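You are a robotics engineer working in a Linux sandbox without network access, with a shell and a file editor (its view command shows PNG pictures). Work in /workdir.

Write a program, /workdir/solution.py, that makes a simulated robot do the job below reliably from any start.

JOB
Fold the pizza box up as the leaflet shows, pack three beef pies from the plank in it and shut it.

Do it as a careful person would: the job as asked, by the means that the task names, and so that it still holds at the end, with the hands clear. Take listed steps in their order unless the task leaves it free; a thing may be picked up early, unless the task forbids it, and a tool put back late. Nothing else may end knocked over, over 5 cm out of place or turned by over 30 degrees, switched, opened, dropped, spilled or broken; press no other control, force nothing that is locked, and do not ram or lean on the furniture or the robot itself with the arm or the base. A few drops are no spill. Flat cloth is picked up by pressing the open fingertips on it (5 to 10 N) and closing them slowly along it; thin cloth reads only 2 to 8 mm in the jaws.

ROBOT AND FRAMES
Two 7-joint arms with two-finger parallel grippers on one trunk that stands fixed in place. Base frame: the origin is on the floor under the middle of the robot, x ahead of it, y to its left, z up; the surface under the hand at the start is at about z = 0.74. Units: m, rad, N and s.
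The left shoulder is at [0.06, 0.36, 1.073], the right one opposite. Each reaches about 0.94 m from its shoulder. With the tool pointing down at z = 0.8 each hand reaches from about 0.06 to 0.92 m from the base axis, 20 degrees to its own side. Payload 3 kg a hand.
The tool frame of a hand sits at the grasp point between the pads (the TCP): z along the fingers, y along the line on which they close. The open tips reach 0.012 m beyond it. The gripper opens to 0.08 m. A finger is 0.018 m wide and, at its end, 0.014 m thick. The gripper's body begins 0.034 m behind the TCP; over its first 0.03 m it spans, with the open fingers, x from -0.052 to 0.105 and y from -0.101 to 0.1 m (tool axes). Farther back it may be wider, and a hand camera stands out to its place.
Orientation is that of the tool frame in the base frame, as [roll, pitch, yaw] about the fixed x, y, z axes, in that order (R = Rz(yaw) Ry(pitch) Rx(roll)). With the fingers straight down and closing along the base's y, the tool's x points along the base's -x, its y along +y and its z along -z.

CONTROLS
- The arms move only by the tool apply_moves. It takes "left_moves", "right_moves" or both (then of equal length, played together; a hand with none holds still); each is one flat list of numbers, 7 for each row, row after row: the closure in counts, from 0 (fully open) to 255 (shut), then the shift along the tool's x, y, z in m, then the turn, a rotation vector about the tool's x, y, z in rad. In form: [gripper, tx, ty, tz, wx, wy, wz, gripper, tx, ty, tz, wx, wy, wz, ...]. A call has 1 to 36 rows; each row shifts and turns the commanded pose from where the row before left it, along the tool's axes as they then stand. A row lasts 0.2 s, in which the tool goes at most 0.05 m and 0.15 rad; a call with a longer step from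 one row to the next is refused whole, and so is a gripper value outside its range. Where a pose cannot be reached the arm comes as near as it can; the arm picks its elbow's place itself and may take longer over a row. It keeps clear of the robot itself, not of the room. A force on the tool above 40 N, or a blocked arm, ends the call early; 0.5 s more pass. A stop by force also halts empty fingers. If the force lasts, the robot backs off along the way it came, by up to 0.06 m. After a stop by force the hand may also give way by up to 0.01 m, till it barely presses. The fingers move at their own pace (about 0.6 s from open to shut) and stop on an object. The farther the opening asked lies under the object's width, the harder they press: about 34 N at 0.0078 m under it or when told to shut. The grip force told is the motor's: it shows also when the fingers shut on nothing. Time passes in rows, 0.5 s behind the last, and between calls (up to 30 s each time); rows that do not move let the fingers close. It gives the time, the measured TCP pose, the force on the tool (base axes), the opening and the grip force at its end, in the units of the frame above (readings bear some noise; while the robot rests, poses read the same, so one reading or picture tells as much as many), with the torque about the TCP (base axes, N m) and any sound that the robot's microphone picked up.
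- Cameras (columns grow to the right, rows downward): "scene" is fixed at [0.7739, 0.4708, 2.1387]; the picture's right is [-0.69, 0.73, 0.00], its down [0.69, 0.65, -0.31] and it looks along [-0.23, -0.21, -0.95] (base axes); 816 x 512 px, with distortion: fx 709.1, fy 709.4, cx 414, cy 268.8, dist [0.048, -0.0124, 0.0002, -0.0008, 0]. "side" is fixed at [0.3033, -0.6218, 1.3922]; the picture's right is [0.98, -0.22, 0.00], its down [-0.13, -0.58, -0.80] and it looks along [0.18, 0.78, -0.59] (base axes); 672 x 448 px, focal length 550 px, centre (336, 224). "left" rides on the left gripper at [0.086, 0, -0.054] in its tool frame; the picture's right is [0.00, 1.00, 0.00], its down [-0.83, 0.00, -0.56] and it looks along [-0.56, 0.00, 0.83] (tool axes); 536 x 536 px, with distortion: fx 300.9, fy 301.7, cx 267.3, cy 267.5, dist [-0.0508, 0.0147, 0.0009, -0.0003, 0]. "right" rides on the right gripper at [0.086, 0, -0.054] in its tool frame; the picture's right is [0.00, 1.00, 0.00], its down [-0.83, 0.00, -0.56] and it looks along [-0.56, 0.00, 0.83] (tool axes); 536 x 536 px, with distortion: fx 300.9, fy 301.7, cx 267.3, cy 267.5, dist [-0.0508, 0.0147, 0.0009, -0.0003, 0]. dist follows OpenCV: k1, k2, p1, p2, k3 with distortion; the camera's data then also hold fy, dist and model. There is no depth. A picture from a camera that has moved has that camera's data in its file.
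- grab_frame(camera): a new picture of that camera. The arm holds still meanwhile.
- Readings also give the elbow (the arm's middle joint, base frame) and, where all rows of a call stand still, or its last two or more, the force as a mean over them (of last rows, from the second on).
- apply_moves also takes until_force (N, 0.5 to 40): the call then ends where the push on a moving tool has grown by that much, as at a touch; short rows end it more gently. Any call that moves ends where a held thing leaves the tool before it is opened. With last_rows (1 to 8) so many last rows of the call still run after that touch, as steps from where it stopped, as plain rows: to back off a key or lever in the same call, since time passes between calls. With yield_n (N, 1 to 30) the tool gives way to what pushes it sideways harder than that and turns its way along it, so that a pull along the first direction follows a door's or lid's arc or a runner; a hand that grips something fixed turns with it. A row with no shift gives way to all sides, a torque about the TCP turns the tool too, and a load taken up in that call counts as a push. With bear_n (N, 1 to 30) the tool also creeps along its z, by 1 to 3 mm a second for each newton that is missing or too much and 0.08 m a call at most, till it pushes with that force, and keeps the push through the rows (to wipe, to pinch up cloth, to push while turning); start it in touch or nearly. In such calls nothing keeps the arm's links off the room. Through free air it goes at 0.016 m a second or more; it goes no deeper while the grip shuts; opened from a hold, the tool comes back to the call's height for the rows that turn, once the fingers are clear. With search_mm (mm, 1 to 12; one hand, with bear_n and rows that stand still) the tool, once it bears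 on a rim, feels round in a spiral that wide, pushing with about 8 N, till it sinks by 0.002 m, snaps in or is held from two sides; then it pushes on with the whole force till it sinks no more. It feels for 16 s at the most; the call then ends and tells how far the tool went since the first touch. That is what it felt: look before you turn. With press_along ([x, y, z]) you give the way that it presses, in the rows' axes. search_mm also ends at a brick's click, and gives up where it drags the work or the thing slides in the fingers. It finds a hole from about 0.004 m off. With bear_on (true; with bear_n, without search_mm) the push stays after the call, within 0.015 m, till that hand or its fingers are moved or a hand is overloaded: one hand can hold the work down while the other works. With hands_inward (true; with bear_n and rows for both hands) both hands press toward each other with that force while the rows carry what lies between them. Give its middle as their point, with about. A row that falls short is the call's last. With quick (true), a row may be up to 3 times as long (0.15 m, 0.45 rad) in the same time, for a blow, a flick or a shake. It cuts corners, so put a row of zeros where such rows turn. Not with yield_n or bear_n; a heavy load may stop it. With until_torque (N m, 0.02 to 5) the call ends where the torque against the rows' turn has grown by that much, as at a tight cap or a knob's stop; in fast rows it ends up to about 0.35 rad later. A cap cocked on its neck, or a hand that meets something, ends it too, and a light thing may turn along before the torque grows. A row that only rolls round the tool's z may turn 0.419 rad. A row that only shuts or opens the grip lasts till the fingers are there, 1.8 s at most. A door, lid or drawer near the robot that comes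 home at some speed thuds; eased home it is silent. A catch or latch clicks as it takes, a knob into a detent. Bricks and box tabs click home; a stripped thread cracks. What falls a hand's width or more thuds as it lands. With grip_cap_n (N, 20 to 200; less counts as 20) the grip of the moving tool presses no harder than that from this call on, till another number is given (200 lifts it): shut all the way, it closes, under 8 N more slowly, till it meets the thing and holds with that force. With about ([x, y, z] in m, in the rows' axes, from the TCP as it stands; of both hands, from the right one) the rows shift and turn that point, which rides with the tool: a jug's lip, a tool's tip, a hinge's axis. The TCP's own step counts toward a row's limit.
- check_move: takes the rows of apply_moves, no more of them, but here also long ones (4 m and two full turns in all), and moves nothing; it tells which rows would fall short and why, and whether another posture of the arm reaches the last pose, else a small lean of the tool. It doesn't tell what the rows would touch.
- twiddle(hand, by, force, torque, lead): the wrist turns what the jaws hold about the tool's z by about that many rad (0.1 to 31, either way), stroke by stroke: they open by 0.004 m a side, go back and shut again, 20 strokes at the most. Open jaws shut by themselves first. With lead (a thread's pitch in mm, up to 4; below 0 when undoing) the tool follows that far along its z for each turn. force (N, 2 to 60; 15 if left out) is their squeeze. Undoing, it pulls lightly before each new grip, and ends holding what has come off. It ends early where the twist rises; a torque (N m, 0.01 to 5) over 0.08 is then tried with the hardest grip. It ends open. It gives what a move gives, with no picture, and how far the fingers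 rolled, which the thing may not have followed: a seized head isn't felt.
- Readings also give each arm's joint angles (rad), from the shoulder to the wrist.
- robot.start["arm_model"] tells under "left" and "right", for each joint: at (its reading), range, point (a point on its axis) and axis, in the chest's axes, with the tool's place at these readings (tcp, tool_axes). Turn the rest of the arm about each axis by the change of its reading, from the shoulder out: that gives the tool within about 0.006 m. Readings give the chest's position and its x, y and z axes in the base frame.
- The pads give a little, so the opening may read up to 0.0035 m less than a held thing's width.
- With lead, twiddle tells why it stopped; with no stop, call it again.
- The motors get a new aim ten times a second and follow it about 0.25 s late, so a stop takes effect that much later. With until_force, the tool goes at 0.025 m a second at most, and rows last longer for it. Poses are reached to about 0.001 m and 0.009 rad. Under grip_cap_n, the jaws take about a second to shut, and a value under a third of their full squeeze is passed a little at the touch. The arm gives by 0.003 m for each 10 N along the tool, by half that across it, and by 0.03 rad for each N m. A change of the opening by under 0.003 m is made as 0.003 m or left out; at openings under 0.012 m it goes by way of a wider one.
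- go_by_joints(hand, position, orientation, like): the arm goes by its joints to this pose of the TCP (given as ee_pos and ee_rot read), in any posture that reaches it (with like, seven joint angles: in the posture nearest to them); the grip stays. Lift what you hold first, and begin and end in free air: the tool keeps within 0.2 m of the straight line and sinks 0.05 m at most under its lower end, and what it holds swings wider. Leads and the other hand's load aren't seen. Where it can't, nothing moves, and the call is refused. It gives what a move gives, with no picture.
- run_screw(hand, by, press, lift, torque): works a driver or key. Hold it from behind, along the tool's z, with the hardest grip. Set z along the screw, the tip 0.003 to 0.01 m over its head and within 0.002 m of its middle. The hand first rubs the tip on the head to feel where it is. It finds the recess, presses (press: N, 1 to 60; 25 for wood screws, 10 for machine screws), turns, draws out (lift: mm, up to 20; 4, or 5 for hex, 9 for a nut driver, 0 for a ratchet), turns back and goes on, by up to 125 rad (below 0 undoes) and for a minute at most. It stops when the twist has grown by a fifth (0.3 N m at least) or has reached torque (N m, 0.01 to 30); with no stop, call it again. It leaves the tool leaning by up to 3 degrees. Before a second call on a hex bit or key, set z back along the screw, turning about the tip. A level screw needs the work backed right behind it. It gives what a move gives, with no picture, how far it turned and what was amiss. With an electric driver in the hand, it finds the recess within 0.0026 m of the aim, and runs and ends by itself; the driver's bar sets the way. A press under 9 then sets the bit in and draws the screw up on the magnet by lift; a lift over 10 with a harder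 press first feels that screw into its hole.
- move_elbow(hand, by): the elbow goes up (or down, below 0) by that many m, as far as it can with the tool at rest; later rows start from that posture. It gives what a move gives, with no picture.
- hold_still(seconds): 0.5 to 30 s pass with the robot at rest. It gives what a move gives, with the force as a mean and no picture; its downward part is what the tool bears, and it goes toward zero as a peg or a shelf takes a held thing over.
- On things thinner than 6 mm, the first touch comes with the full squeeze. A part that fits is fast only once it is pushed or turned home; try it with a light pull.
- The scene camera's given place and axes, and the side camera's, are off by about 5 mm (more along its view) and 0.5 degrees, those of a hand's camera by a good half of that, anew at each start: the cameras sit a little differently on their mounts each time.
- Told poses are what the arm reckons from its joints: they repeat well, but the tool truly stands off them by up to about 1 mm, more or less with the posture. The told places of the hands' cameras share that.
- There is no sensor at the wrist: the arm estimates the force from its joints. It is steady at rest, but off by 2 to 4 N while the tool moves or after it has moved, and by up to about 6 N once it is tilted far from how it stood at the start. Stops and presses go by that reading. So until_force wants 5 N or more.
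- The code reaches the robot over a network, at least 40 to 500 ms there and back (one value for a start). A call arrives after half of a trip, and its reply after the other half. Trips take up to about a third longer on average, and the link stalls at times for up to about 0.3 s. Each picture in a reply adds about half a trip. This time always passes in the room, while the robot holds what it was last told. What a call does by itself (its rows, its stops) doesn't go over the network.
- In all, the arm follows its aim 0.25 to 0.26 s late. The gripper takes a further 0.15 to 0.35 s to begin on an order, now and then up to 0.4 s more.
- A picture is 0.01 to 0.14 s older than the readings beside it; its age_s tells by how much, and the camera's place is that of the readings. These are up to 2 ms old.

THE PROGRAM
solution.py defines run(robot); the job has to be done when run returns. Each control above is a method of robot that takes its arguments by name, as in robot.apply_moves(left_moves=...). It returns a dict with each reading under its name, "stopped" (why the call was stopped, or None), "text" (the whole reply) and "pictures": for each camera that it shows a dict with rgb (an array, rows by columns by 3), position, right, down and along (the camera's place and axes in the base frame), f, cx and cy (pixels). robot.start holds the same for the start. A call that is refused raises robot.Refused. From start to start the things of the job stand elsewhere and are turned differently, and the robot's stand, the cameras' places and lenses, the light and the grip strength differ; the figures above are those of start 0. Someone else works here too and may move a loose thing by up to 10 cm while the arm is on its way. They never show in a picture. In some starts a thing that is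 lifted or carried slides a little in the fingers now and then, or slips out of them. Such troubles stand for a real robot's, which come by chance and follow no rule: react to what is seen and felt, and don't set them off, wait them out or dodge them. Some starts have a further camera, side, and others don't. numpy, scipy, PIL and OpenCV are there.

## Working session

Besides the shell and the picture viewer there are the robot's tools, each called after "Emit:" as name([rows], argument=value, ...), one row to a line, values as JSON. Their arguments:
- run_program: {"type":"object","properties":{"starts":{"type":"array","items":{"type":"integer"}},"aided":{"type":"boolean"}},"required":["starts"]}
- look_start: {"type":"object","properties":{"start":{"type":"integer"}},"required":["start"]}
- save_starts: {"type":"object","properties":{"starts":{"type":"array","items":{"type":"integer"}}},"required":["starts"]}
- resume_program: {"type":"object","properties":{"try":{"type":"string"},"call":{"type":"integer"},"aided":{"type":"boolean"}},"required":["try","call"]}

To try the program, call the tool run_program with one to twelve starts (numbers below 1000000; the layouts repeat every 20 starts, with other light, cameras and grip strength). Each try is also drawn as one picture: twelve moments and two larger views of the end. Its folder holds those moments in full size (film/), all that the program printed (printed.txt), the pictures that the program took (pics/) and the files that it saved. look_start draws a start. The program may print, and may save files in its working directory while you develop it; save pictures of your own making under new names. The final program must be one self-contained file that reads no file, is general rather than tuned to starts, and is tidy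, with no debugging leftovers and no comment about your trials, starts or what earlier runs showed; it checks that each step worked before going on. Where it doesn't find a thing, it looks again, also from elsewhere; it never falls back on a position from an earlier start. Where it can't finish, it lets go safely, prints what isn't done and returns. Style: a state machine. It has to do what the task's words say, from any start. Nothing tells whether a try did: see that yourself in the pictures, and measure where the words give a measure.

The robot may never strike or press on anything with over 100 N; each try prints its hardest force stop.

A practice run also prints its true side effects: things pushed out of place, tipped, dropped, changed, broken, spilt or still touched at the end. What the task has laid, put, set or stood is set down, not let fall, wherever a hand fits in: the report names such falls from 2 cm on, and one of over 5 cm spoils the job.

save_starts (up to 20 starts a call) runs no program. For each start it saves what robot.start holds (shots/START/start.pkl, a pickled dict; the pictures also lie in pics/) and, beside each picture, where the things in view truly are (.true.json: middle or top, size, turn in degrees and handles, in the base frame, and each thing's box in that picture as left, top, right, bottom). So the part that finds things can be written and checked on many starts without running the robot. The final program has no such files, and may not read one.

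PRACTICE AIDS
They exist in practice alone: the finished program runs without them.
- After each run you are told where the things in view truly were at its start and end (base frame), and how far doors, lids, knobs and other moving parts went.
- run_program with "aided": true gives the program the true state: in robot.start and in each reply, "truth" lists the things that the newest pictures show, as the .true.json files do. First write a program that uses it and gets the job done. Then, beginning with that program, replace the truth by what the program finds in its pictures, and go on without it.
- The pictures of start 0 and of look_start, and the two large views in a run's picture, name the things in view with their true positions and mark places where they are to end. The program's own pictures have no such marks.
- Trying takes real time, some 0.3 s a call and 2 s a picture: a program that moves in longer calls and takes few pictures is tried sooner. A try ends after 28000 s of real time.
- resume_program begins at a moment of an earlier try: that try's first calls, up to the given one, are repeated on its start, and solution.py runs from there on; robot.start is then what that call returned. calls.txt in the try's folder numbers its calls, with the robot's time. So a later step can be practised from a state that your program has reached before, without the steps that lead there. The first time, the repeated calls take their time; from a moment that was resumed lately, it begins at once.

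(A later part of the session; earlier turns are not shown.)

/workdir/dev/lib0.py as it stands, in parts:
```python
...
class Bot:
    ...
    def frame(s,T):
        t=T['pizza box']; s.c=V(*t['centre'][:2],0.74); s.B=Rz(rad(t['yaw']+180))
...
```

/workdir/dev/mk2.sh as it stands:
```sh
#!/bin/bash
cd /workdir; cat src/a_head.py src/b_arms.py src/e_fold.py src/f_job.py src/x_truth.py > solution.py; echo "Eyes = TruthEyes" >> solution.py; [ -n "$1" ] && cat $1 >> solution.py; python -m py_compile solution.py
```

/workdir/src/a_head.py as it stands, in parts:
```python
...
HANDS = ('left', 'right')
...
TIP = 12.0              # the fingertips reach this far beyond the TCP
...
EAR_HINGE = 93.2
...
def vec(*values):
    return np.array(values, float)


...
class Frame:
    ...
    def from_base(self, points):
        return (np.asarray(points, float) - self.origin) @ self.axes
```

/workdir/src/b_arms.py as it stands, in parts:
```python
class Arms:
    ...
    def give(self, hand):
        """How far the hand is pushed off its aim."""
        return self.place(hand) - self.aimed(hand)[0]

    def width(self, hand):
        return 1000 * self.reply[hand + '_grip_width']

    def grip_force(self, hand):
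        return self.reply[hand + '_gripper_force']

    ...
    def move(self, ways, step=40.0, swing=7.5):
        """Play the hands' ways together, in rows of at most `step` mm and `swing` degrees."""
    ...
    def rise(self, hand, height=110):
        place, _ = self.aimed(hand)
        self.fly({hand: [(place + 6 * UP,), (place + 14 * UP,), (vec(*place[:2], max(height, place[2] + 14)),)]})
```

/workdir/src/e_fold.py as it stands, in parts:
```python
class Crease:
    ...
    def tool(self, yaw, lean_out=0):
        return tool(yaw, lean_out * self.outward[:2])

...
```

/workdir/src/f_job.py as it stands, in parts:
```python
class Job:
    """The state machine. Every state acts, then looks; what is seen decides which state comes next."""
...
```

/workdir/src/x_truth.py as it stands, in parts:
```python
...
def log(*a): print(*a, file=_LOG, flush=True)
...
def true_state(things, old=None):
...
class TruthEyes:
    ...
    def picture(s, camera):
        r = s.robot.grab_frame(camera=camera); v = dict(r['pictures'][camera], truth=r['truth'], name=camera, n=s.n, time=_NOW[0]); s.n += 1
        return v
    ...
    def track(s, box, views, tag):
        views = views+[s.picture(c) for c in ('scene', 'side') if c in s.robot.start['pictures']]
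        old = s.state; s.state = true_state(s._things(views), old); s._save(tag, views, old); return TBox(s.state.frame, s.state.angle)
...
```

```bash
cd /workdir; cat src/e_fold.py
```

```text
class Crease:
    """A crease that lies on the table, with a flap of the given depth beyond it."""

    def __init__(self, hinge, outward, depth):
        self.hinge, self.outward, self.depth = vec(*hinge, 0), vec(*outward, 0), depth

    def tool(self, yaw, lean_out=0):
        return tool(yaw, lean_out * self.outward[:2])

    def finger(self, out, height, axes):
        """The waypoint that puts the fingers' lower edge, on the side that faces the crease, at this spot."""
        edge = vec(-FINGER_HALF * np.sign((axes.T @ self.outward)[0]), 0, TIP)
        return self.hinge + out * self.outward + height * UP - axes @ edge, axes

    def push_spot(self, angle, lead, below_rim=11):
        """Where that edge pushes the flap when it stands at `angle`; `lead` is how far it aims into the card."""
        s, c, half = sin(angle), cos(angle), CARD / 2
        if angle < 90:
            drop = np.interp(angle, (20, 60), (8, below_rim))
            return self.depth * c + half * s - lead, max(2.0, half + self.depth * s - half * c - drop)
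        reach = self.depth - below_rim
        return reach * c + (half - lead) * s, half + reach * s - (half - lead) * c


def lid_point(back, lid, along, off=0.0):
    """The point `along` the lid from its hinge and `off` its middle plane, inward, at these two crease angles."""
    def way(angle):
        return vec(0, -cos(angle), sin(angle))
    return vec(0, -WALL_HINGE, CARD / 2) + WALL_HEIGHT * way(back) + along * way(back + lid) + off * way(back + lid + 90)


def inner_wall_point(front, top, inner, along):
    """(v, z) of a point on the inner wall's outer face."""
    def way(angle):
        return vec(cos(angle), sin(angle))
    heading = front + top + inner
    return (vec(WALL_HINGE, CARD / 2) + WALL_HEIGHT * way(front) + TOP_WIDTH * way(front + top)
            + along * way(heading) + CARD / 2 * way(heading - 90))


class Folder:
    """The hand movements that fold the card. Creases spring back by about half, so most are bent too far."""

    SKIM = 0.8      # height of a fingertip that is to catch the edge of flat card

    def __init__(self, arms):
        self.arms = arms

    def slide(self, goal):
        """Cage two opposite corners of the flat card between the fingertips and slide it to `goal`."""
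        arms, here = self.arms, self.arms.frame
        side, yaw = (1, 53) if here.heading > -12 else (-1, 127)
        corner = Crease((-70.5 * side, -FLAP_HINGE - FLAP_DEPTH), (-0.6 * side, -0.8), 0)

        def cage(clear, height, frame=here):
            poses = {'left': (vec(side * (97.5 + 0.7 * clear), 166.5 + 0.7 * clear, TIP + height), tool(0), 0),
                     'right': corner.finger(clear - 13, height, corner.tool(yaw, -14)) + (36,)}
            return {hand: (here.from_base(frame.to_base(place)), here.axes.T @ frame.axes @ axes, opening)
                    for hand, (place, axes, opening) in poses.items()}

        def through(*poses):
            return {hand: [pose[hand] for pose in poses] for hand in HANDS}

        arms.fly(through(cage(10, 100), cage(10, 9), cage(10, 4), cage(10, 4)))
        arms.move(through(cage(10, 0.5), cage(10, 0.5)), step=1)
        if max(arms.give(hand)[2] for hand in HANDS) > 1.8:
            raise Trouble('a finger came down on the card')
        arms.move(through(cage(10, 1.6), cage(4, 1.6), cage(0, 1.6)))
        travel = max(np.linalg.norm(cage(0, 0, goal)[hand][0] - cage(0, 0)[hand][0]) for hand in HANDS)
        try:
            for share in np.r_[np.arange(12, travel, 36) / travel, 1]:
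                arms.trust_heights()
                frame = Frame(*(here.origin + share * (goal.origin - here.origin))[:2],
                              here.heading + share * (goal.heading - here.heading))
                arms.move(cage(0, 1.6, frame), step=6)
        finally:
            free = {hand: arms.aimed(hand)[0] + cage(10, 0.5, frame)[hand][0] - cage(0, 0, frame)[hand][0] for hand in HANDS}
            arms.fly({hand: [(place,), (place,), (place + 8 * UP,), (place + 50 * UP,)] for hand, place in free.items()})
        arms.frame = goal

    def buckle(self, creases, squeeze, top):
        """Squeeze the flat card between both hands and lift its edges, so that both flaps start to fold."""
        arms = self.arms
        axes = {hand: crease.tool(0, -6) for hand, crease in creases.items()}
        depth = next(iter(creases.values())).depth

        def through(spots):
            return {hand: [crease.finger(out, height + level[hand], axes[hand]) for out, height in spots(hand)]
                    for hand, crease in creases.items()}

        def up_when_pushed(hand):
            return creases[hand].outward[0]

        level = arms.feel_table({hand: crease.finger(depth + 5, 0, axes[hand]) + (40,) for hand, crease in creases.items()})
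        arms.move(through(lambda hand: [(depth + 5, self.SKIM + 0.4)] * 2 + [
            (depth - inward, self.SKIM + rise - up_when_pushed(hand) * offset)
            for inward, rise, offset in ((-1, 0, 0), (1, 0, 0), (3, 0.2, 0.5), (4, 1.5, 1), (5, 3, 1))]))
        give = {hand: arms.give(hand) for hand in creases}
        out = {hand: give[hand] @ crease.outward for hand, crease in creases.items()}
        mean_out = np.mean(list(out.values()))
        if not 2.5 < mean_out < 9.5:
            raise Trouble('the fingers did not meet both edges of the card')

        def arc(hand):
            for angle, share in ((5, .75), (7, .9), (10, 1), (10, 1), (13, 1), (13, 1), (17, 1), (21, .95),
                                 (21, .95), (26, .85), (33, .75), (top, .65)):
                scale = share * squeeze / mean_out
                radius = depth - 5 + out[hand] * (1 - scale)
                yield radius * cos(angle), self.SKIM + radius * sin(angle) - scale * give[hand][2]
            yield from ((depth * cos(top), depth * sin(top)), (depth * cos(25) + 3, depth * sin(25)), (depth + 8, 12))

        arms.move(through(arc))

    def lift_edge(self, hand, crease, yaw, top, bite=6.0):
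        """Start a fold with one hand: press the finger against the card's edge and lift it by friction."""
        arms, depth, axes = self.arms, crease.depth, crease.tool(yaw, -4)

        def through(spots):
            return {hand: [crease.finger(out, height + level[hand], axes) for out, height in spots]}

        level = arms.feel_table({hand: crease.finger(depth + 5, 0, axes) + (20,)})
        arms.move(through([(depth + 5, self.SKIM + 0.4)] * 2 + [
            (depth - inward, self.SKIM + rise) for inward, rise in ((-1, 0), (1, 0), (3, 0), (bite - 1, .5), (bite, 2.5))]))
        radius = depth - bite
        arms.move(through([(radius * cos(a), self.SKIM + radius * sin(a)) for a in np.linspace(7, top, 9)]
                          + [(depth * cos(top), depth * sin(top)),
                             (depth * cos(top - 15) + 3, depth * sin(top - 15)), (depth + 7, 13)]))

    @staticmethod
    def bend_way(crease, start, top, lead, axes_at, count=None):
        angles = np.linspace(start, top, count or int((top - start) / 8) + 2)
        return [crease.finger(*crease.push_spot(a, np.interp(a, (start, start + 14), (min(1, lead), lead))), axes_at(a))
                for a in angles]

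    @staticmethod
    def release_way(crease, top, axes_at):
        rest = 0.6 * top - 4
        angles = np.arange(top, rest - 25, -15)
        way = [crease.finger(*crease.push_spot(a, -3), axes_at(a)) for a in angles]
        return way + [(way[-1][0] + 6 * crease.outward,)]

    def fold_sides(self, angle):
        """Bend both side walls far over at once; pushing at the same height, the hands back each other."""
        arms, top, sign = self.arms, 136, {'left': 1, 'right': -1}
        creases = {hand: Crease((s * SIDE_HINGE, 0), (s, 0), SIDE_DEPTH) for hand, s in sign.items()}
        stands = {hand: min(75, angle[SIDE[s] + ' side']) for hand, s in sign.items()}
        self.line_up(sign, 0)
        if min(stands.values()) < 10:
            self.buckle(creases, 11.7, 40)
            stands = {hand: max(a, 14) for hand, a in stands.items()}

        def lean(hand):
            return lambda a: creases[hand].tool(0, np.interp(a, (80, 125), (0, 25 if hand == 'left' else 16)))

        arms.fly({hand: crease.finger(SIDE_DEPTH + 7, crease.push_spot(stands[hand], 0)[1], tool(0)) + (40,)
                  for hand, crease in creases.items()})
        arms.move({hand: self.bend_way(crease, stands[hand], 85, 3, lean(hand), 11) + self.bend_way(crease, 60, top, 3, lean(hand), 13)[5:]
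                   for hand, crease in creases.items()})
        arms.wait(7)
        arms.fly({hand: self.release_way(crease, top, lean(hand)) for hand, crease in creases.items()})
        self.fall_out()

    def line_up(self, sign, v, height=120):
        """Bring one hand behind the other, each over its side of the card."""
        self.arms.fly({hand: [(vec(side * out, v + shift * (1 if hand == 'left' else -1), z), tool(0))
                              for out, shift, z in ((90, 130, height + 40), (140, 70, height + 20), (150, 20, height))]
                       for hand, side in sign.items()})

    def in_line(self):
        left, right = (self.arms.aimed(hand)[0] for hand in HANDS)
        return abs(left[1] - right[1]) < 160 < abs(left[0] - right[0])

    def fall_out(self, height=110):
        """Draw the hands back from the card, lift them and bring them side by side again."""
        places = {hand: self.arms.aimed(hand)[0] for hand in HANDS}
        ways = {}
        for hand, (u, v, z) in places.items():
            u = 152 * np.sign(2 * u - sum(place[0] for place in places.values()))
            aside, top = (1 if hand == 'left' else -1), max(height, z + 15)
            ways[hand] = [(vec(u, v, z + 15), tool(0)), (vec(u, v, top),), (vec(u * 0.92, v + 70 * aside, top + 20),),
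                          (vec(u * 0.5, min(v + 130 * aside, 150), top + 30),)]
        self.arms.fly(ways)
        self.arms.lift_elbows()

    def fold_ears(self, end, sides):
        """Sweep the ears at one end inward, far over, while the other hand holds the card down at the other end.

        The finger rises with the ear, which hangs on a leaning wall; held low, the ear would snag on the floor.
        """
        arms, top = self.arms, 160
        hand, holder = ('left', 'right') if end > 0 else ('right', 'left')
        arms.fly({hand: (vec(0, end * 190, 140), tool(0), 0), holder: (vec(0, -end * 175, 140), tool(end * 90), 80)})
        arms.press(holder, 0, -end * 175, tool(end * 90), 80, 9)
        for side in sides:
            axes = tool(0, (6 * side, 0))
            hinge = vec(side * 93, end * EAR_HINGE, 16) - axes @ (0, 0, TIP)

            def spot(angle, clear=0):
                along = vec(-side * sin(angle), end * cos(angle), 0)
                normal = vec(side * cos(angle), end * sin(angle), 0)
                radius = np.interp(angle, (0, 20, 45, 70, 90, 115, 150), (56, 58, 54, 48, 46, 46, 44))
                beside = CARD / 2 + 9 * abs(normal[0]) + 16 * abs(normal[1]) + clear
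                return hinge + radius * along + beside * normal + 8 * sin(angle) * UP

            arms.fly({hand: [(vec(*spot(0, 16)[:2], 90), axes), (spot(0, 16),)]})
            arms.move({hand: [(spot(a),) for a in np.linspace(0, top, 16)]})
            arms.wait(4)
            arms.fly({hand: [(spot(a),) for a in np.linspace(top, 70, 6)] + [(vec(*spot(70)[:2], 90),)]})
        arms.fly({hand: (vec(0, end * 190, 120), tool(0))})
        arms.rise(holder)

    def raise_front(self, angle):
        """Curl the front panels up, from their free edge inward."""
        arms = self.arms
        arms.fly({'left': (vec(0, 210, 140), tool(-90), 20), 'right': (vec(0, -90, 140), tool(0), 20)})
        arms.press('right', 0, -72, tool(0, (8, 0)), 20, 9)
        wall = Crease((0, WALL_HINGE), (0, 1), 86)
        inner = Crease((0, WALL_HINGE + WALL_HEIGHT + TOP_WIDTH), (0, 1), INNER_DEPTH)
        axes, start = wall.tool(-90, -4), angle['front'] + angle['top'] + angle['inner']
        if start < 9:
            self.lift_edge('left', Crease((0, 147), (0, 1), 49), -90, 50, bite=5.5)

        def spot(angle):
            return wall.finger(wall.depth * cos(angle), CARD / 2 + wall.depth * sin(angle) - 13, axes)

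        arms.fly({'left': [wall.finger(106, 15, axes), wall.finger(102.5, 2.5, axes)]})
        arms.move({'left': self.bend_way(inner, np.clip(start, 12, 30), 55, 3, lambda a: axes)
                   + [spot(a) for a in np.arange(34, 101, 6)]})
        arms.wait(3)
        arms.fly({'left': [spot(a) for a in np.arange(90, 40, -12)] + [(vec(0, 190, 120),)]})
        arms.rise('right')

    def roll_front(self, angle):
        """Roll the inner wall over the front ears, and end with the fingers astride the double wall.

        A fingertip runs over the narrow top strip, for both its creases have to bend alike. The right hand
        bears on the back ears meanwhile: that holds the box and sets the side walls upright.
        """
        arms = self.arms

        def on_ears(height, opening):
            return vec(0, -EAR_HINGE, height + TIP), tool(90), opening

        def leading(v, height):
            return vec(0, v + FINGER_THICK + 11.5, height + TIP), tool(0), 23

        arms.fly({'left': (vec(0, 215, 140), tool(0), 23), 'right': on_ears(125, 80)})
        arms.fly({'right': [on_ears(100, 80), on_ears(54, 80)]})
        arms.move({'right': [on_ears(*spot) for spot in ((47, 80), (44, 74), (41, 68), (38, 62), (34, 62), (31, 62))
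                             for _ in range(3)]})
        now = vec(angle['front'], angle['top'], angle['inner'])
        if now[1] + now[2] < 72:
            way = [inner_wall_point(*(now + k * vec(90 - now[0], 12, 12)), 12) for k in np.linspace(0, 1, 6)]
            way += [(80, 59), (76, 55.5)]
        else:
            way = [(WALL_HINGE + WALL_HEIGHT * cos(a) + 1, WALL_HEIGHT * sin(a) - 12) for a in np.linspace(now[0], 90, 4)]
            way += [(94, 40), (92, 50), (88, 56), (80, 55)]
        arms.fly({'left': [leading(way[0][0] + 30, 110), leading(way[0][0] + 22, way[0][1] - 3)]})
        arms.move({'left': [leading(*spot) for spot in way + [(72, 50), (72, 50), (66, 50), (69, 50), (69, 50)]]}, step=6)
        arms.move({'left': [leading(*spot) for spot in ((69, 42), (68, 36), (66, 30), (62, 20), (61, 9))]}, step=3)
        arms.rise('right')

    def straddle_front(self):
        self.arms.fly({'left': [(vec(0, EAR_HINGE, 120), tool(0), 60), (vec(0, EAR_HINGE - 5, 30),)]})

    def seat_tabs(self, count):
        """Pinch the double wall lightly and press it down with the palm until so many tabs have clicked home."""
        arms, goal = self.arms, self.arms.clicks + count
        for opening, height in ((8, 13), (8, 3), (8, -1), (8, -4), (4, 13), (4, 3), (4, -2), (4, -5)):
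            if arms.clicks < goal:
                arms.move({'left': [(vec(0, EAR_HINGE, height + TIP), None, opening)] * (6 if height > 10 else 3)}, step=5)
        arms.move({'left': [(vec(0, EAR_HINGE, 14 + TIP), None, opening) for opening in (14, 14, 30, 30, 70, 70, 70)]})
        arms.fly({'left': (vec(0, EAR_HINGE, 120),)})

    def fold_wings(self, angle):
        """Fold both wings just upright: their spring against the side walls is what keeps the lid shut."""
        arms, v = self.arms, -240
        sign = {'left': -1, 'right': 1}
        creases = {hand: Crease((s * WING_HINGE, v), (s, 0), WING_DEPTH) for hand, s in sign.items()}
        stands = {hand: angle[SIDE[s] + ' wing'] for hand, s in sign.items()}
        self.line_up(sign, v)
        if min(stands.values()) < 10:
            self.buckle(creases, 13.7, 45)
            stands = {hand: max(a, 16) for hand, a in stands.items()}
        ways = {'before': {}, 'fold': {}, 'after': {}}
        for hand, crease in creases.items():
            axes, start = crease.tool(0, 4), stands[hand]
            spots = [crease.push_spot(a, np.interp(a, (start, start + 14), (1, 4))) for a in np.linspace(start, 62, 8)]
            ways['before'][hand] = crease.finger(WING_DEPTH + 6, spots[0][1], axes) + (40,)
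            ways['fold'][hand] = [crease.finger(*spot, axes) for spot in spots + [(10, 20), (5, 17), (1, 14), (-2, 12), (-3, 12)]]
            ways['after'][hand] = [crease.finger(*spot, axes) for spot in ((3, 14), (12, 20), (24, 20), (WING_DEPTH + 6, 20))]
        arms.fly(ways['before'])
        arms.move(ways['fold'])
        arms.fly(ways['after'])
        self.fall_out()

    def fold_flap(self, start):
        """Bend the flap right over, so that it rests a little past upright and slips in behind the front wall."""
        arms, top = self.arms, 168
        crease = Crease((0, -FLAP_HINGE), (0, -1), FLAP_DEPTH)
        arms.fly({'left': (vec(0, -120, 150), tool(-90), 80), 'right': (vec(0, -380, 140), tool(90), 20)})
        arms.press('left', 0, -180, tool(-90, (0, 6)), 80, 9)
        if start < 10:
            self.lift_edge('right', crease, 90, 48)
            start = 16
        axes = crease.tool(90, 6)
        out, height = crease.push_spot(start, 1)
        arms.fly({'right': [crease.finger(FLAP_DEPTH + 6, height + 1, axes), crease.finger(out + 3, height, axes)]})
        arms.move({'right': self.bend_way(crease, start, top, 3, lambda a: axes)})
        arms.wait(6)
        arms.fly({'right': self.release_way(crease, top, lambda a: axes)})
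        arms.rise('right', 120)
        arms.rise('left', 140)

    def hold_tray(self):
        """Bear on the tray near its front, with the wrist well clear of where the lid will swing."""
        axes = tool(-90, (0, 11))
        self.arms.fly({'left': [(vec(0, 46, 150), tool(-90), 80), (vec(0, 46, 90), axes)]})
        self.arms.lift_elbows(15)
        self.arms.press('left', 0, 46, axes, 80, 6, hover=80)

    def start_lid(self, flap):
        """Take the lid by its flap and lift it until it no longer falls back flat."""
        arms, top = self.arms, 52

        def pinch(angle, flex=0.0):
            heading = angle + min(flap, 100) - flex
            return lid_point(angle, 0, LID_LENGTH) + 24 * vec(0, -cos(heading), sin(heading)), tool(0, (0, heading - 90))

        arms.fly({'right': (vec(0, -322, 120), tool(0), 36)})
        self.hold_tray()
        arms.fly({'right': [(pinch(0)[0] + (0, 5, 45), pinch(0)[1]), pinch(0)]})
        arms.grip('right', 0)
        if not 1 < arms.width('right') < 6:
            raise Trouble('the flap is not between the fingers')
        arms.move({'right': [pinch(a, min(a / 2, 8)) for a in np.linspace(3, top, 13)]})
        arms.wait(3)
        arms.move({'right': [pinch(a, 8 * (a - 24) / (top - 24)) for a in np.linspace(top, 24, 6)]})
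        arms.grip('right', 36)
        place, axes = arms.aimed('right')
        arms.fly({'right': [(place - 45 * axes[:, 2],), (vec(0, -320, 190), tool(0))]})
        arms.rise('left', 140)

    def raise_lid(self, start):
        """Push the lid up from behind until the back wall stands."""
        arms, lean, top = self.arms, 20, 92
        axes = tool(90, (0, -lean))

        def behind(angle, clear=0.0):
            inset = np.interp(angle, (10, 45), (11, 22))
            on_face = angle < 90 - lean
            bend = np.interp(angle, (20, 40), (0, 8)) + max(0, angle - 90)
            touch = lid_point(min(angle, 90), bend, LID_LENGTH - (0 if on_face else inset), -CARD / 2)
            return touch - (0, clear, 0) - axes @ (-FINGER_HALF, 0, TIP - (inset if on_face else 0)), axes, 0

        first = behind(start - 1, 14)[0]
        arms.fly({'right': (vec(0, first[1] - 30, first[2] + 110), axes, 0)})
        self.hold_tray()
        arms.fly({'right': [(first + (0, -20, 0),), (first,)]})
        arms.move({'right': [behind(a) for a in np.linspace(start, top, 20)]})
        arms.wait(6)
        arms.fly({'right': [behind(a, 4) for a in np.linspace(top, 40, 7)]})
        arms.fly({'right': [(arms.aimed('right')[0] + (0, -50, 20),), (vec(0, -340, 270), tool(30))]})
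        arms.rise('left', 140)

    def shut_lid(self, angle):
        """Hold both wings in with one corner of a fingertip each, and swing the lid down between the side walls.

        The tray is drawn forward all the way: its drag on the table is what sets the back wall upright.
        """
        arms, along, off, held, end = self.arms, 150, 24, 83, 166
        sign = {'left': -1, 'right': 1}
        back, slope = angle['back'], angle['back'] + angle['lid']
        wings = {hand: angle[SIDE[s] + ' wing'] for hand, s in sign.items()}

        def beside(hand, out, slope, wing=90, above=0.0):
            side, axes = sign[hand], tool(15 * sign[hand], (14 * sign[hand], 0))
            corner = axes @ (side * FINGER_HALF, FINGER_THICK, TIP)
            wall = np.interp(slope, (back + angle['lid'], 80, 100, 115, 125), (back, 66, 78, 86, 90))
            drag = np.interp(slope, (60, 130, end), (0, 42, 50))
            point = lid_point(wall, slope - wall, along, off - WING_DEPTH * (1 - sin(wing)))
            return point + (side * out, drag, above) - corner, axes, 0

        def rim(wing):
            return WING_HINGE + CARD / 2 + WING_DEPTH * cos(wing)

        self.line_up(sign, beside('left', 0, slope)[0][1], 240)
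        arms.fly({hand: [beside(hand, 138, slope, above=60), beside(hand, rim(wing) + 8, slope, wing)]
                  for hand, wing in wings.items()})
        arms.move({hand: [beside(hand, rim(w) - 3 - 3 * k / 8, slope, w) for k, w in enumerate(np.linspace(wing, 90, 9))]
                   + [beside(hand, held, slope)] for hand, wing in wings.items()})
        arms.move({hand: [beside(hand, held, s) for s in np.linspace(slope, end, 37)[1:]] for hand in HANDS})
        arms.move({hand: [beside(hand, out, end) for out in (86, 90, 96, 104, 115)] for hand in HANDS})
        self.fall_out(130)

    def press_lid(self):
        arms = self.arms
        arms.fly({'left': [(vec(0, 60, 170), tool(0), 40), (vec(0, 60, 115),)]})
        arms.move({'left': (vec(0, 60, 59.5),)}, step=4)
        arms.wait(4)
        arms.rise('left', 150)
```

```bash
cd /workdir; cat src/f_job.py src/x_truth.py; cat dev/res.py dev/x1.py dev/last.sh
```

```text
class Job:
    """The state machine. Every state acts, then looks; what is seen decides which state comes next."""

    TRIES = {'pack': 8, 'front': 5}
    WORK_Y = -20.0
    SLOTS = ((36, 24, 0), (-36, 24, 0), (0, -38, -90))      # u, v and the hand's yaw for each pie

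    def __init__(self, robot):
        self.arms = Arms(robot)
        self.eyes = Eyes(robot)
        self.folder = Folder(self.arms)
        self.box = None
        self.work_x = None
        self.clicks_before_roll = None
        self.pies = []

    def run(self):
        state, tries = 'find', {}
        while state != 'done':
            tries[state] = tries.get(state, 0) + 1
            if tries[state] > self.TRIES.get(state, 3):
                self.let_go()
                print(f'Not finished: the step "{state}" did not succeed, and the steps after it are not done.')
                return
            try:
                getattr(self, state)()
            except Trouble as trouble:
                print(f'{state}: {trouble}')
                self.let_go()
            state = self.next_state(state)
        print('The box is folded, packed and shut.')

    def next_state(self, last):
        if self.box is None:
            return 'find'
        self.look(last)
        angle = self.box.angle

        def all_over(least, ending):
            return all(value >= least for name, value in angle.items() if name.endswith(ending))

        if self.loose_tabs():
            if angle['front'] > 82 and self.clicks_before_roll is not None:
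                return 'tabs'
            if not all_over(10, 'side') and not self.in_place():
                return 'place'
            if not all_over(60 if all_over(40, 'back ear') else 68, 'side'):
                return 'sides'
            if not all_over(75, 'back ear'):
                return 'back_ears'
            if not all_over(75, 'front ear'):
                return 'front_ears'
            return 'front' if angle['front'] < 28 else 'roll'
        if angle['lid'] > 65 and angle['back'] > 80:
            return 'done' if angle['lid'] > 86.5 else 'press'
        if angle['back'] + angle['lid'] < 5.5:
            return 'wings' if not all_over(35, 'wing') else 'flap' if angle['flap'] < 94 else 'lid_off_table'
        if angle['back'] < 28:
            return 'lid_up'
        return 'pack' if len(self.packed()) < 3 else 'shut'

    def view(self, left, right):
        """Pictures from both hands, each at (u, v, height, yaw), tipped so that its camera looks well down."""
        arms, ways = self.arms, {}
        for hand, (u, v, height, yaw) in zip(HANDS, (left, right)):
            here = arms.aimed(hand)[0]
            ways[hand] = [(vec(*here[:2], max(height - 50, here[2])),),
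                          (vec(u, v, height), tool(yaw, (20 * cos(yaw), 20 * sin(yaw))), 80)]
        arms.fly(ways)
        arms.lift_elbows()
        return [self.eyes.picture(hand) for hand in HANDS]

    def look(self, after):
        high = self.box.angle['back'] > 25 or after in ('lid_up', 'shut')
        views = self.view((0, 70, 200, -10), (20, -230, 280, 10) if high else (0, -230, 200, 10))
        self.box = self.eyes.track(self.box, views, after)
        self.arms.frame = self.box.frame
        self.pies = self.eyes.pies(views, self.box, self.pies)

    def let_go(self):
        arms = self.arms
        away = [self.folder.fall_out] if self.folder.in_line() else [lambda: arms.rise('left', 150), lambda: arms.rise('right', 150)]
        for step in [arms.back_out] + away:
            try:
                step()
            except Trouble as trouble:
                print(f'letting go: {trouble}')

    def find(self):
        self.arms.frame = Frame(480, 40, 0)
        views = self.view((50, 160, 280, -10), (50, -160, 280, 10))
        self.box = self.eyes.find(views)
        self.arms.frame = self.box.frame
        for left, right in (((20, 60, 200, -10), (20, -230, 200, 10)), ((20, 40, 190, -90), (20, -300, 190, -60)),
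                            ((40, 120, 180, 50), (20, -220, 190, 90))):
            views += self.view(left, right)
        self.box = self.eyes.calibrate(self.box, views)
        self.pies = self.eyes.pies(views, self.box, [])

    def work_place(self):
        """Square to the robot, as near as the table allows, and clear of the pies' plank."""
        x = self.work_x or 435
        y = min([self.WORK_Y] + [pie[1] - 300 for pie in self.pies if abs(pie[0] - x) < 150])
        return Frame(x, max(y, -50), 0)

    def in_place(self):
        here, goal = self.box.frame, self.work_place()
        return self.work_x and np.abs(here.origin - goal.origin).max() < 12 and abs(here.heading) < 3

    def table_reaches(self, x):
        """Feel with a fingertip, beside the card, whether the table's top reaches to x."""
        arms = self.arms
        spots = [vec(x, y, TABLE_Z) for y in (0, 50, -50, 100, -100, 150, -150, -200, -250, -300)]
        free = [spot for spot, (u, v, _) in zip(spots, self.box.frame.from_base(spots)) if abs(u) > 165 or not -390 < v < 225]
        if not free:
            return True
        arms.frame = Frame(x, free[0][1], 0)
        hand, other, away = ('left', 'right', -300) if free[0][1] >= 0 else ('right', 'left', 300)
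        arms.fly({hand: (vec(0, 0, 120), tool(0), 0), other: (vec(130, away, 200), tool(0))})
        arms.fly({hand: [(vec(0, 0, TIP + 10),), (vec(0, 0, TIP + 4),)]})
        arms.move({hand: [(vec(0, 0, TIP - 4),)] * 2}, step=1)
        found = arms.give(hand)[2] > 2
        arms.rise(hand, 60)
        arms.frame = self.box.frame
        return found

    def place(self):
        """Slide the flat card to where both arms can work on it."""
        if self.work_x is None:
            found_x = self.box.frame.origin[0]
            self.work_x = next((x for x in np.arange(np.clip(found_x + 20, 405, 435), 560, 30)
                                if x > found_x - 45 or self.table_reaches(x - 115)), 560)
            self.look('feel')
        self.folder.slide(self.work_place())
        self.box.frame = self.arms.frame

    def sides(self):
        self.folder.fold_sides(self.box.angle)

    def ears(self, end):
        self.folder.fold_ears(end, [s for s in SIDE if self.box.angle[f'{SIDE[s]} {END[end]} ear'] < 75])

    def back_ears(self):
        self.ears(-1)

    def front_ears(self):
        self.ears(1)

    def front(self):
        self.folder.raise_front(self.box.angle)

    def roll(self):
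        self.clicks_before_roll = self.arms.clicks
        self.folder.roll_front(self.box.angle)
        self.folder.seat_tabs(self.loose_tabs())

    def tabs(self):
        self.folder.straddle_front()
        self.folder.seat_tabs(self.loose_tabs())

    def loose_tabs(self):
        return 2 if self.clicks_before_roll is None else max(0, 2 - (self.arms.clicks - self.clicks_before_roll))

    def wings(self):
        self.folder.fold_wings(self.box.angle)

    def flap(self):
        self.folder.fold_flap(self.box.angle['flap'])

    def lid_off_table(self):
        self.folder.start_lid(self.box.angle['flap'])

    def lid_up(self):
        self.folder.raise_lid(self.box.angle['back'] + self.box.angle['lid'])

    def packed(self):
        return [pie for pie in self.pies if np.abs(self.box.frame.from_base(pie)[:2]).max() < 70]

    def pack(self):
        arms, frame = self.arms, self.box.frame
        packed = [frame.from_base(pie) for pie in self.packed()]
        loose = [p for p in map(frame.from_base, self.pies) if np.abs(p[:2]).max() >= 70]
        if not loose:
            views = self.view((90, 360, 240, 0), (20, -230, 280, 10))
            self.pies = self.eyes.pies(views, self.box, self.pies)
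            return
        pie = min(loose, key=lambda p: p[1])
        others = [p - pie for p in loose if p is not pie]
        yaw = max((0, -30, 30, -60, 60, -90), key=lambda a: -max(
            [0.5] + [abs(tool(a)[:, 1] @ gap) / np.linalg.norm(gap) for gap in others if np.linalg.norm(gap) < 130]))
        arms.fly({'left': (vec(*pie[:2], 130), tool(yaw), 76)})
        arms.lift_elbows()
        pie = frame.from_base(self.eyes.pie_near(self.eyes.picture('left'), frame.to_base(pie)))
        bottom = pie[2] - 14
        arms.fly({'left': [(vec(*pie[:2], 90),), (vec(*pie[:2], bottom + 40),)]})
        arms.move({'left': (vec(*pie[:2], bottom + 18),)}, step=10)
        arms.grip('left', 50)
        u, v, yaw = max(self.SLOTS, key=lambda slot: min([56] + [np.linalg.norm(p[:2] - slot[:2]) for p in packed]))
        gate = vec(u, v) + (pie[:2] - (u, v)) * min(1, 185 / np.linalg.norm(pie[:2] - (u, v)))
        arms.move({'left': [(vec(*pie[:2], bottom + 28),), (vec(*pie[:2], 65),), (vec(*gate, 65), tool(yaw)), (vec(*gate, 76),),
                            (vec(u, v, 76),), (vec(u, v, 60),)]}, step=30)
        self.eyes.holds_pie(self.eyes.picture('left'))
        arms.move({'left': [(vec(u, v, 32),), (vec(u, v, 26),), (vec(u, v, CARD + 18),)]}, step=30)
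        arms.grip('left', 64)
        arms.rise('left', 120)
        self.pies = [p for p in self.pies if np.linalg.norm(p - frame.to_base(pie)) > 40] + [frame.to_base((u, v, 17))]

    def shut(self):
        self.folder.shut_lid(self.box.angle)

    def press(self):
        self.folder.press_lid()


def run(robot):
    Job(robot).run()
# ---------------- development only: perception from the truth, logs and data
import pickle
np.set_printoptions(precision=1, suppress=True, linewidth=200)
_LOG = open('log.txt', 'w')
def log(*a): print(*a, file=_LOG, flush=True)
NAMES = {'left side':'far side','right side':'near side','left front ear':'far front ear','right front ear':'near front ear','left back ear':'far back ear','right back ear':'near back ear','front wall':'front','wall top':'top','inner wall':'inner','back wall':'back','lid':'lid','left lid wing':'far wing','right lid wing':'near wing','lid flap':'flap'}
SHORT = {'far side':'fS','near side':'nS','far front ear':'fFe','near front ear':'nFe','far back ear':'fBe','near back ear':'nBe','far wing':'fW','near wing':'nW'}
def show(angle, prev=None): return ' '.join('%s=%.0f'%(SHORT.get(k,k),v) for k,v in angle.items() if abs(v-(prev or {}).get(k,0))>1.5)
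class TBox:
    def __init__(s, frame, angle): s.frame, s.angle = frame, dict(angle)
_ANG = {}
def true_state(things, old=None):
    T = {t['name'].replace('pizza box ',''): t for t in things}
    angle = dict(old.angle) if old else {k: 0.0 for k in NAMES.values()}
    angle.update(_ANG); angle.update({NAMES[k]: t['now'] for k, t in T.items() if k in NAMES})
    _ANG.update(angle)
    if 'pizza box' not in T: return TBox(old.frame if old else None, angle)
    t = T['pizza box']; th = (t['yaw']+360) % 360-180; A = [(0,0)]; P = [t['centre'][:2]]
    ref = {'left side':(91.5,0),'right side':(-91.5,0),'back wall':(0,-96.5),'front wall':(0,96.5)}
    if abs(angle['back']) < 1:
        ref['lid'] = (0,-144.8)
        if abs(angle['lid']) < 1: ref.update({'left lid wing':(87.1,-236.3),'right lid wing':(-87.1,-236.3),'lid flap':(0,-328)})
    for k, q in ref.items():
        if k in T: A.append(q); P.append(T[k]['pivot'][:2])
    A = np.array(A,float); P = np.array(P)*1000
    if len(A) > 3:
        a = A-A.mean(0); p = P-P.mean(0); th = np.degrees(np.arctan2((a[:,0]*p[:,1]-a[:,1]*p[:,0]).sum(), (a*p).sum()))
    return TBox(Frame(*(P.mean(0)-turn((0,0,th))[:2,:2]@A.mean(0)), th), angle)
def true_pies(things):
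    out = []
    for t in things:
        if t['name'] == 'beef pie' and all(np.linalg.norm(vec(*t['centre'])*1000-p) > 10 for p in out): out.append(vec(*t['centre'])*1000)
    return out
DATA = []; _NOW = [0]
class TruthEyes:
    def __init__(s, robot): s.robot = robot; s.n = 0; s.state = None
    def picture(s, camera):
        r = s.robot.grab_frame(camera=camera); v = dict(r['pictures'][camera], truth=r['truth'], name=camera, n=s.n, time=_NOW[0]); s.n += 1
        return v
    def _things(s, views): return [t for v in views for t in v['truth']]
    def _save(s, tag, views, old):
        st = s.state
        DATA.append(dict(tag=tag, views=[{k: x for k, x in v.items() if k != 'rgb'} for v in views], pose=(*st.frame.origin[:2], st.frame.heading), angle=dict(st.angle), pies=true_pies(s._things(views))))
        pickle.dump(DATA, open('data.pkl', 'wb'))
        log('%-13s t=%.0f box %.0f %.0f %.1f' % (tag, views[-1]['time'], *st.frame.origin[:2], st.frame.heading), show(st.angle, old and old.angle))
    def track(s, box, views, tag):
        views = views+[s.picture(c) for c in ('scene', 'side') if c in s.robot.start['pictures']]
        old = s.state; s.state = true_state(s._things(views), old); s._save(tag, views, old); return TBox(s.state.frame, s.state.angle)
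    def find(s, views): return s.track(None, views, 'first')
    def calibrate(s, box, views): return s.track(box, views, 'calib')
    def pies(s, views, box, known):
        new = true_pies(s._things(views))
        return new+[p for p in known if all(np.linalg.norm(p-q) > 40 for q in new)][:3-len(new)]
    def pie_near(s, view, p):
        s._save('pie', [view], s.state); return min(true_pies(view['truth']), key=lambda q: np.linalg.norm(q-p))
    def holds_pie(s, view): s._save('held', [view], s.state); return True
def _swivel(s, h):
    d = s.measured(h)[0][:2]-SHOULDER[h]; e = 1000*vec(*s.reply[h+'_elbow'][:2])-SHOULDER[h]
    return (d[0]*e[1]-d[1]*e[0])/np.linalg.norm(d)
_TRACE = open('trace.txt', 'w'); _take0 = Arms._take; _play0 = Arms._play
def _trace(s, hands, mark=''):
    import sys
    _NOW[0] = s.reply['time']; f = sys._getframe(1); names = []
    while f: names.append(f.f_code.co_name); f = f.f_back
    who = '/'.join([n for n in names if n not in ('_trace','_play','move','fly','run','<module>','_run_code','_run_module_code','run_path','_run_module_as_main','<genexpr>')][:2])
    ang = {NAMES[k]: t['now'] for t in s.reply.get('truth', []) for k in [t['name'].replace('pizza box ','')] if k in NAMES}
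    _ANG.update(ang); prev = getattr(s, '_ang', {}); ch = show(ang, prev); s._ang = {**prev, **{k: v for k, v in ang.items() if abs(v-prev.get(k,0)) > 1.5}}
    line = '%s%.0f %s '%(mark, s.reply['time'], who)+' '.join('%s%s e%s F%s w%.0f'%(h[0], s.place(h).round(0), s.give(h), (s.frame.axes.T@vec(*s.reply[h+'_contact_force'])).round(0), s.width(h)) for h in hands)+' elb %.0f %.0f y%.0f '%(_swivel(s,'left'), _swivel(s,'right'), 1000*s.reply['left_elbow'][1])+ch
    line = line.replace('. ',' ').replace('.]',']').replace('[ ','[').replace('[ ','[').replace('  ',' ').replace('  ',' ')
    print(line, file=_TRACE, flush=True); return line
def _play(s, chains):
    try: _play0(s, chains)
    except Trouble:
        log(_trace(s, chains, 'STOP ')); log('   ', (s.reply['stopped'] or '')[:110], *_extra(s)); raise
    _trace(s, chains)
    if _extra(s): log('  NOTE t=%.0f'%s.reply['time'], *_extra(s))
def _extra(s): return [l[:200] for l in s.reply['text'].split('\n') if l.strip() and not l.startswith(('left_','right_','time','chest','stop','hardest')) and 'joints allow' not in l]
Arms._play = _play
_let_go0 = Job.let_go
def _let_go(s):
    import sys
    log('  TROUBLE', str(sys.exc_info()[1])[:80]); _let_go0(s); s._troubles = getattr(s, '_troubles', 0)+1
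    if s._troubles >= MAX_TROUBLES: raise SystemExit
Job.let_go = _let_go
MAX_TROUBLES = 3
_run0 = run
def run(robot):
    try: _run0(robot)
    except SystemExit: pass
def _find(self):
    arms = self.arms
    self.box = self.eyes.track(None, [self.eyes.picture(h) for h in HANDS], 'resume'); arms.frame = self.box.frame
    if self.box.angle['front'] > 85: self.clicks_before_roll = -2
    self.work_x = self.box.frame.origin[0]
    for h in HANDS:
        if arms.place(h)[2] < 100: arms.rise(h, 150)
Job.find = _find
def peek(job, tag, hands=HANDS):
    arms = job.arms
    r = arms.robot.grab_frame(camera='side' if 'side' in arms.robot.start['pictures'] else 'scene'); st = true_state(r['truth'], job.eyes.state)
    t = [t for t in r['truth'] if t['name'] == 'pizza box']; a = st.angle
    c = arms.frame.from_base(vec(*t[0]['centre'])*1000) if t else vec(0,0,0)
    log('%-16s back %.0f lid %.0f W %.0f %.0f Be %.0f %.0f tray %s tilt %s yaw %.0f'%(tag, a['back'], a['lid'], a['far wing'], a['near wing'], a['far back ear'], a['near back ear'], c.round(0), t[0]['tilt'] if t else '', t[0]['yaw'] if t else 0),
        *['%s%s'%(h[0], arms.give(h)) for h in hands])
    return st, c
def shut_lid(job):
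    self = job.folder; angle = job.box.angle
    arms, along, off, held = self.arms, 150, 24, 83
    sign = {'left': -1, 'right': 1}
    back, lid = angle['back'], angle['lid']
    wings = {hand: angle[SIDE[s] + ' wing'] for hand, s in sign.items()}
    creases = {hand: Crease((0, 0), (s, 0), 0) for hand, s in sign.items()}
    axes = {hand: tool(15*s, (14*s, 0)) for hand, s in sign.items()}
    corner = {hand: min((axes[hand] @ (x, y, TIP) for x in (-9, 9) for y in (-14, 14)), key=lambda c: s*c[0]) for hand, s in sign.items()}
    log(corner)
    def beside(hand, out, back, lid, wing=90, ahead=0.0, above=0.0):
        point = lid_point(back, lid, along, off - WING_DEPTH * (1 - sin(wing))) + (sign[hand]*out, ahead, above)
        return point - corner[hand], axes[hand], 0
    def rim(wing): return WING_HINGE + CARD / 2 + WING_DEPTH * cos(wing)
    self.line_up(creases, lid_point(back, lid, along, off)[1], 260)
    arms.fly({hand: [beside(hand, 138, back, lid, above=60), beside(hand, rim(wing) + 8, back, lid, wing)] for hand, wing in wings.items()})
    arms.move({hand: [beside(hand, rim(w) - 3 - 3 * k / 8, back, lid, w) for k, w in enumerate(np.linspace(wing, 90, 9))] + [beside(hand, held, back, lid)] for hand, wing in wings.items()})
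    peek(job, 'held')
    T0 = back+lid
    for T in (55, 65, 75, 85, 95, 102, 109, 116, 123, 130, 140, 150, 167):
        way = []
        for t in np.linspace(T0, T, 4)[1:]:
            b = np.interp(t, (back+lid, 60, 80, 100, 115, 125), (back, 50, 66, 78, 86, 90)); way.append((b, t-b, np.interp(t, (60, 135, 167), (0, 45, 55))))
        arms.move({hand: [beside(hand, held, b, l, ahead=ahead) for b, l, ahead in way] for hand in HANDS}); T0 = T
        st, c = peek(job, '%.0f %.0f +%.0f'%way[-1])
        if max(st.angle['far back ear'], st.angle['near back ear']) > 120: break
    b, l, drag = way[-1]
    arms.move({hand: [beside(hand, out, b, l, ahead=drag) for out in (86, 90, 96, 104, 115)] for hand in HANDS}); peek(job, 'released')
def run(robot):
    job = Job(robot); _find(job); job.box.angle['back'] = job.box.angle['back'] or 36; shut_lid(job)
#!/bin/bash
# prints the logs of the newest batch of runs
n=$(ls /workdir/runs | sort -V | tail -1 | cut -d_ -f1); date
for d in $(ls -d /workdir/runs/${n}_* | sort -V); do echo "== $d"; cut -c1-${1:-250} $d/log.txt | tail -${2:-200}; tail -4 $d/printed.txt | cut -c1-200; done
```

```bash
cd /workdir; for s in 3 4 5; do echo == $s; grep -n -E "roll_front|seat_tabs" runs/074_start$s/trace.txt | head -16 | cut -c1-260; done; sed -n 104,122p runs/074_start3/calls.txt | cut -c1-150
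```

```text
== 3
62:185 roll_front/roll l[0 215 140] e[0.2 0.4 0.1] F[2 1 1] w23 r[-0 -93 137] e[-0.3 0.5 -0.2] F[0 -1 1] w80 elb -4 -14 y326 
63:186 roll_front/roll r[-1 -94 67] e[-0.7 -0.4 0.7] F[0 -0 1] w80 elb -5 -40 y325 
64:191 roll_front/roll r[1 -92 51] e[1.4 1.6 7.7] F[-3 -0 21] w57 elb -5 -42 y325 nBe=93 fS=90 nS=91
65:192 roll_front/roll l[-1 194 55] e[-0.6 -0.1 0.9] F[-0 2 -0] w23 elb 51 -42 y334 fBe=93
66:198 roll_front/roll l[2 93 65] e[1.5 -1.1 3 ] F[1 1 7] w23 elb 64 -42 y304 top=55 inner=47 front=91 fFe=96 nFe=96
67:203 roll_front/roll l[1 86 23] e[1.4 -0.7 2.1] F[1 1 7] w24 elb 69 -42 y286 inner=63 front=89 top=96 fFe=90 nFe=90 fBe=95 nBe=95
68:204 rise/roll_front r[0 -93 110] e[0.4 -0.1 -0.3] F[-0 -1 0] w62 elb 69 -27 y286 nBe=92 fBe=91
69:206 seat_tabs/roll l[1 94 24] e[1 0.9 -0.8] F[1 1 2] w19 elb 69 -27 y291 inner=86 top=80 fS=89 nS=88
70:208 seat_tabs/roll l[1 94 24] e[1 0.9 8.5] F[-5 7 27] w18 elb 68 -27 y289 inner=90 front=91 top=77 fFe=92 nFe=92
71:209 seat_tabs/roll l[2 93 18] e[2.4 0.1 7.2] F[-1 4 22] w17 elb 69 -27 y287 inner=96 top=75 fFe=90 nFe=90
72:210 seat_tabs/roll l[3 93 18] e[2.6 0.2 10.1] F[-2 6 31] w17 elb 68 -27 y287 
73:212 seat_tabs/roll l[1 94 24] e[1 0.5 -1.2] F[1 1 -3] w17 elb 67 -27 y289 front=89
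74:214 seat_tabs/roll l[2 94 18] e[1.7 0.4 3.2] F[1 3 11] w17 elb 68 -27 y287 
75:215 seat_tabs/roll l[2 94 18] e[1.8 0.4 8.2] F[-2 5 21] w17 elb 67 -27 y286 
76:216 seat_tabs/roll l[2 93 18] e[2.2 0.3 11.1] F[-5 8 34] w17 elb 67 -27 y286 
77:219 seat_tabs/roll l[1 94 25] e[0.8 0.4 -0.6] F[0 3 -1] w70 elb 66 -27 y288 front=57 inner=57 top=53 fFe=88 nFe=88 fS=83 nS=83
== 4
62:197 roll_front/roll l[-1 215 140] e[-0.9 0.2 -0.4] F[2 -0 -1] w23 r[-1 -93 137] e[-0.6 0.2 0 ] F[0 0 0] w80 elb -4 -15 y326 
63:198 roll_front/roll r[0 -93 66] e[0.4 -0.2 -0.5] F[0 2 0] w80 elb -4 -47 y326 
64:203 roll_front/roll r[1 -92 51] e[0.9 1.2 7.8] F[-3 -0 19] w57 elb -4 -51 y326 fBe=93 nBe=92 fS=92 nS=90
65:204 roll_front/roll l[0 191 57] e[0.1 -0.7 0.1] F[4 -1 -1] w23 elb 46 -50 y329 
66:210 roll_front/roll l[2 93 66] e[1.7 -1.3 4.1] F[3 -1 8] w23 elb 53 -50 y295 top=46 inner=48 front=90
67:215 roll_front/roll l[1 86 22] e[0.9 -0.2 1 ] F[1 -0 5] w24 elb 58 -50 y276 inner=72 top=89 fBe=95
68:216 rise/roll_front r[0 -93 110] e[0.2 0.2 0.3] F[1 -1 -0] w62 elb 58 -32 y276 front=89 fBe=91 nBe=91 fS=89
69:218 seat_tabs/roll l[0 93 25] e[0.2 -0.3 0.1] F[-0 -1 -0] w17 elb 59 -32 y281 inner=91 top=77 nS=88
70:220 seat_tabs/roll l[2 93 19] e[1.8 -0.3 4.1] F[2 1 12] w10 elb 58 -32 y278 inner=109 top=70
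71:222 seat_tabs/roll l[2 93 18] e[1.9 -0.2 7.4] F[-0 3 19] w10 elb 57 -32 y277 
72:223 seat_tabs/roll l[2 93 18] e[2 -0.3 10.3] F[-3 7 27] w10 elb 56 -32 y276 
73:225 seat_tabs/roll l[0 94 25] e[0.1 0.3 0 ] F[2 -2 -1] w10 elb 57 -32 y280 
74:228 seat_tabs/roll l[1 92 18] e[1.2 -1.1 2.9] F[2 1 6] w9 elb 56 -32 y276 top=73
75:229 seat_tabs/roll l[1 92 18] e[1.2 -1.1 7.7] F[-5 4 22] w9 elb 56 -32 y275 inner=106 top=74
76:230 seat_tabs/roll l[1 92 17] e[1.3 -1 10.1] F[-5 5 28] w9 elb 59 -32 y278 inner=100 top=80
77:233 seat_tabs/roll l[1 94 26] e[0.8 0.3 -0.4] F[2 -1 -0] w70 elb 59 -32 y282 
== 5
62:182 roll_front/roll l[-1 215 140] e[-0.9 0 -0.5] F[1 -2 -0] w23 r[-1 -93 138] e[-0.7 -0.2 0.5] F[1 -1 0] w80 elb -4 -29 y326 
63:183 roll_front/roll r[1 -92 66] e[0.8 1 -0.5] F[1 -0 -0] w80 elb -5 -73 y326 
64:187 roll_front/roll r[0 -92 50] e[0 1 7.5] F[-3 1 21] w56 elb -5 -74 y326 fS=91 nS=91
65:189 roll_front/roll l[0 192 56] e[0.2 0.1 0.5] F[1 -0 0] w23 elb 46 -74 y330 
66:195 roll_front/roll l[1 94 65] e[0.7 -0.3 3.4] F[1 1 10] w23 elb 53 -74 y296 top=51 inner=48 front=91 fBe=93 nBe=93 fFe=99 nFe=99
67:199 roll_front/roll l[-1 86 24] e[-0.6 -0.2 2.7] F[0 -1 9] w24 elb 59 -74 y278 inner=62 front=89 top=97 fFe=90 nFe=90
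68:200 rise/roll_front r[-1 -94 110] e[-1.1 -0.6 -0.1] F[1 0 0] w62 elb 59 -50 y278 nBe=91 fBe=91
69:202 seat_tabs/roll l[-0 94 25] e[-0.3 0.7 0.4] F[1 0 3] w20 elb 59 -50 y282 inner=81 top=84 fS=89 nS=89
70:204 seat_tabs/roll l[-0 93 23] e[-0 0.1 8.2] F[-4 4 23] w20 elb 58 -50 y280 inner=84 top=80 nFe=91
71:205 seat_tabs/roll l[0 93 22] e[0.4 -0.3 11.5] F[-5 3 32] w20 elb 57 -50 y279 fFe=91
72:STOP 206 seat_tabs/roll l[1 94 18] e[0 0 0] F[1 -1 0] w18 elb 56 -50 y277 inner=90 top=78 fFe=90 nFe=90
77:219 roll_front/roll l[-1 215 140] e[-0.5 -0.5 0.5] F[1 -2 0] w23 r[-0 -93 137] e[-0.4 -0.1 0.1] F[1 0 1] w80 elb -5 -25 y326 
78:221 roll_front/roll r[1 -93 66] e[0.7 0.5 -0.4] F[1 -0 0] w80 elb -5 -75 y326 
79:225 roll_front/roll r[1 -93 51] e[0.6 0.6 7.7] F[-2 -1 22] w58 elb -5 -78 y326 fS=92 nS=92
80:226 roll_front/roll l[-1 176 33] e[-0.5 0.4 -1.2] F[0 -2 0] w23 elb 50 -77 y316 
81:231 roll_front/roll l[-0 97 61] e[-0.3 2.7 -1.2] F[1 7 -2] w21 elb 51 -78 y293 front=90 back=4 fBe=114 nBe=118
104 180.5 s apply_moves
105 181.5 s move_elbow
106 181.6 s grab_frame
107 181.8 s grab_frame
108 182.0 s grab_frame
109 182.2 s grab_frame
110 185.1 s apply_moves
111 186.3 s apply_moves
112 190.6 s apply_moves
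113 191.8 s apply_moves
114 198.0 s apply_moves
115 202.7 s apply_moves
116 204.1 s apply_moves
117 206.2 s apply_moves
118 207.6 s apply_moves
119 208.8 s apply_moves
120 210.1 s apply_moves
121 212.5 s apply_moves
122 214.1 s apply_moves
```

```bash
cd /workdir; cat > dev/x5.py <<'EOF'
def astride(height, lean, opening, dv=0):
    axes = tool(0, (0, lean)); return vec(0, EAR_HINGE+dv, height) - axes @ (0, 0, TIP), axes, opening
def st(job, tag):
    s, c = job.eyes.state, 0
    r = job.arms.robot.grab_frame(camera='side' if 'side' in job.arms.robot.start['pictures'] else 'scene'); a = true_state(r['truth'], s).angle
    t = [t for t in r['truth'] if t['name'] == 'pizza box']
    log('%-10s w %.1f F %.0f front %.0f top %.0f inner %.0f Fe %.0f %.0f clicks %d'%(tag, job.arms.width('left'), job.arms.grip_force('left'), a['front'], a['top'], a['inner'], a['far front ear'], a['near front ear'], job.arms.clicks), job.arms.give('left'), t and (job.arms.frame.from_base(vec(*t[0]['centre'])*1000), t[0]['tilt']))
def run(robot):
    job = Job(robot); arms = job.arms
    job.box = job.eyes.track(None, [job.eyes.picture(h) for h in HANDS], 'resume'); arms.frame = job.box.frame
    arms.opening['left'] = 23
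    arms.rise('right')
    for k in range(3):
        arms.move({'left': [astride(13, -5, 24)]*2 + [astride(13, -5, 8)]*4}); st(job, 'shut -5')
        for a in (0, 5, 10, 5, 0):
            arms.move({'left': [astride(13, a, 8)]*2}); st(job, 'lean %d'%a)
        if arms.width('left') < 12: break
    for h in (3, -1, -4):
        if arms.clicks < 2:
            arms.move({'left': [astride(h, 0, 8)]*3}, step=5); st(job, 'press %d'%h)
    arms.move({'left': [astride(14, 0, w) for w in (14, 14, 30, 30, 70, 70, 70)]}); st(job, 'open')
EOF
dev/mk2.sh dev/x5.py; sed -n 110,116p runs/074_start5/calls.txt
```

```text
110 186.8 s apply_moves
111 188.7 s apply_moves
112 194.8 s apply_moves
113 198.8 s apply_moves
114 200.2 s apply_moves
115 202.1 s apply_moves
116 203.5 s apply_moves
```

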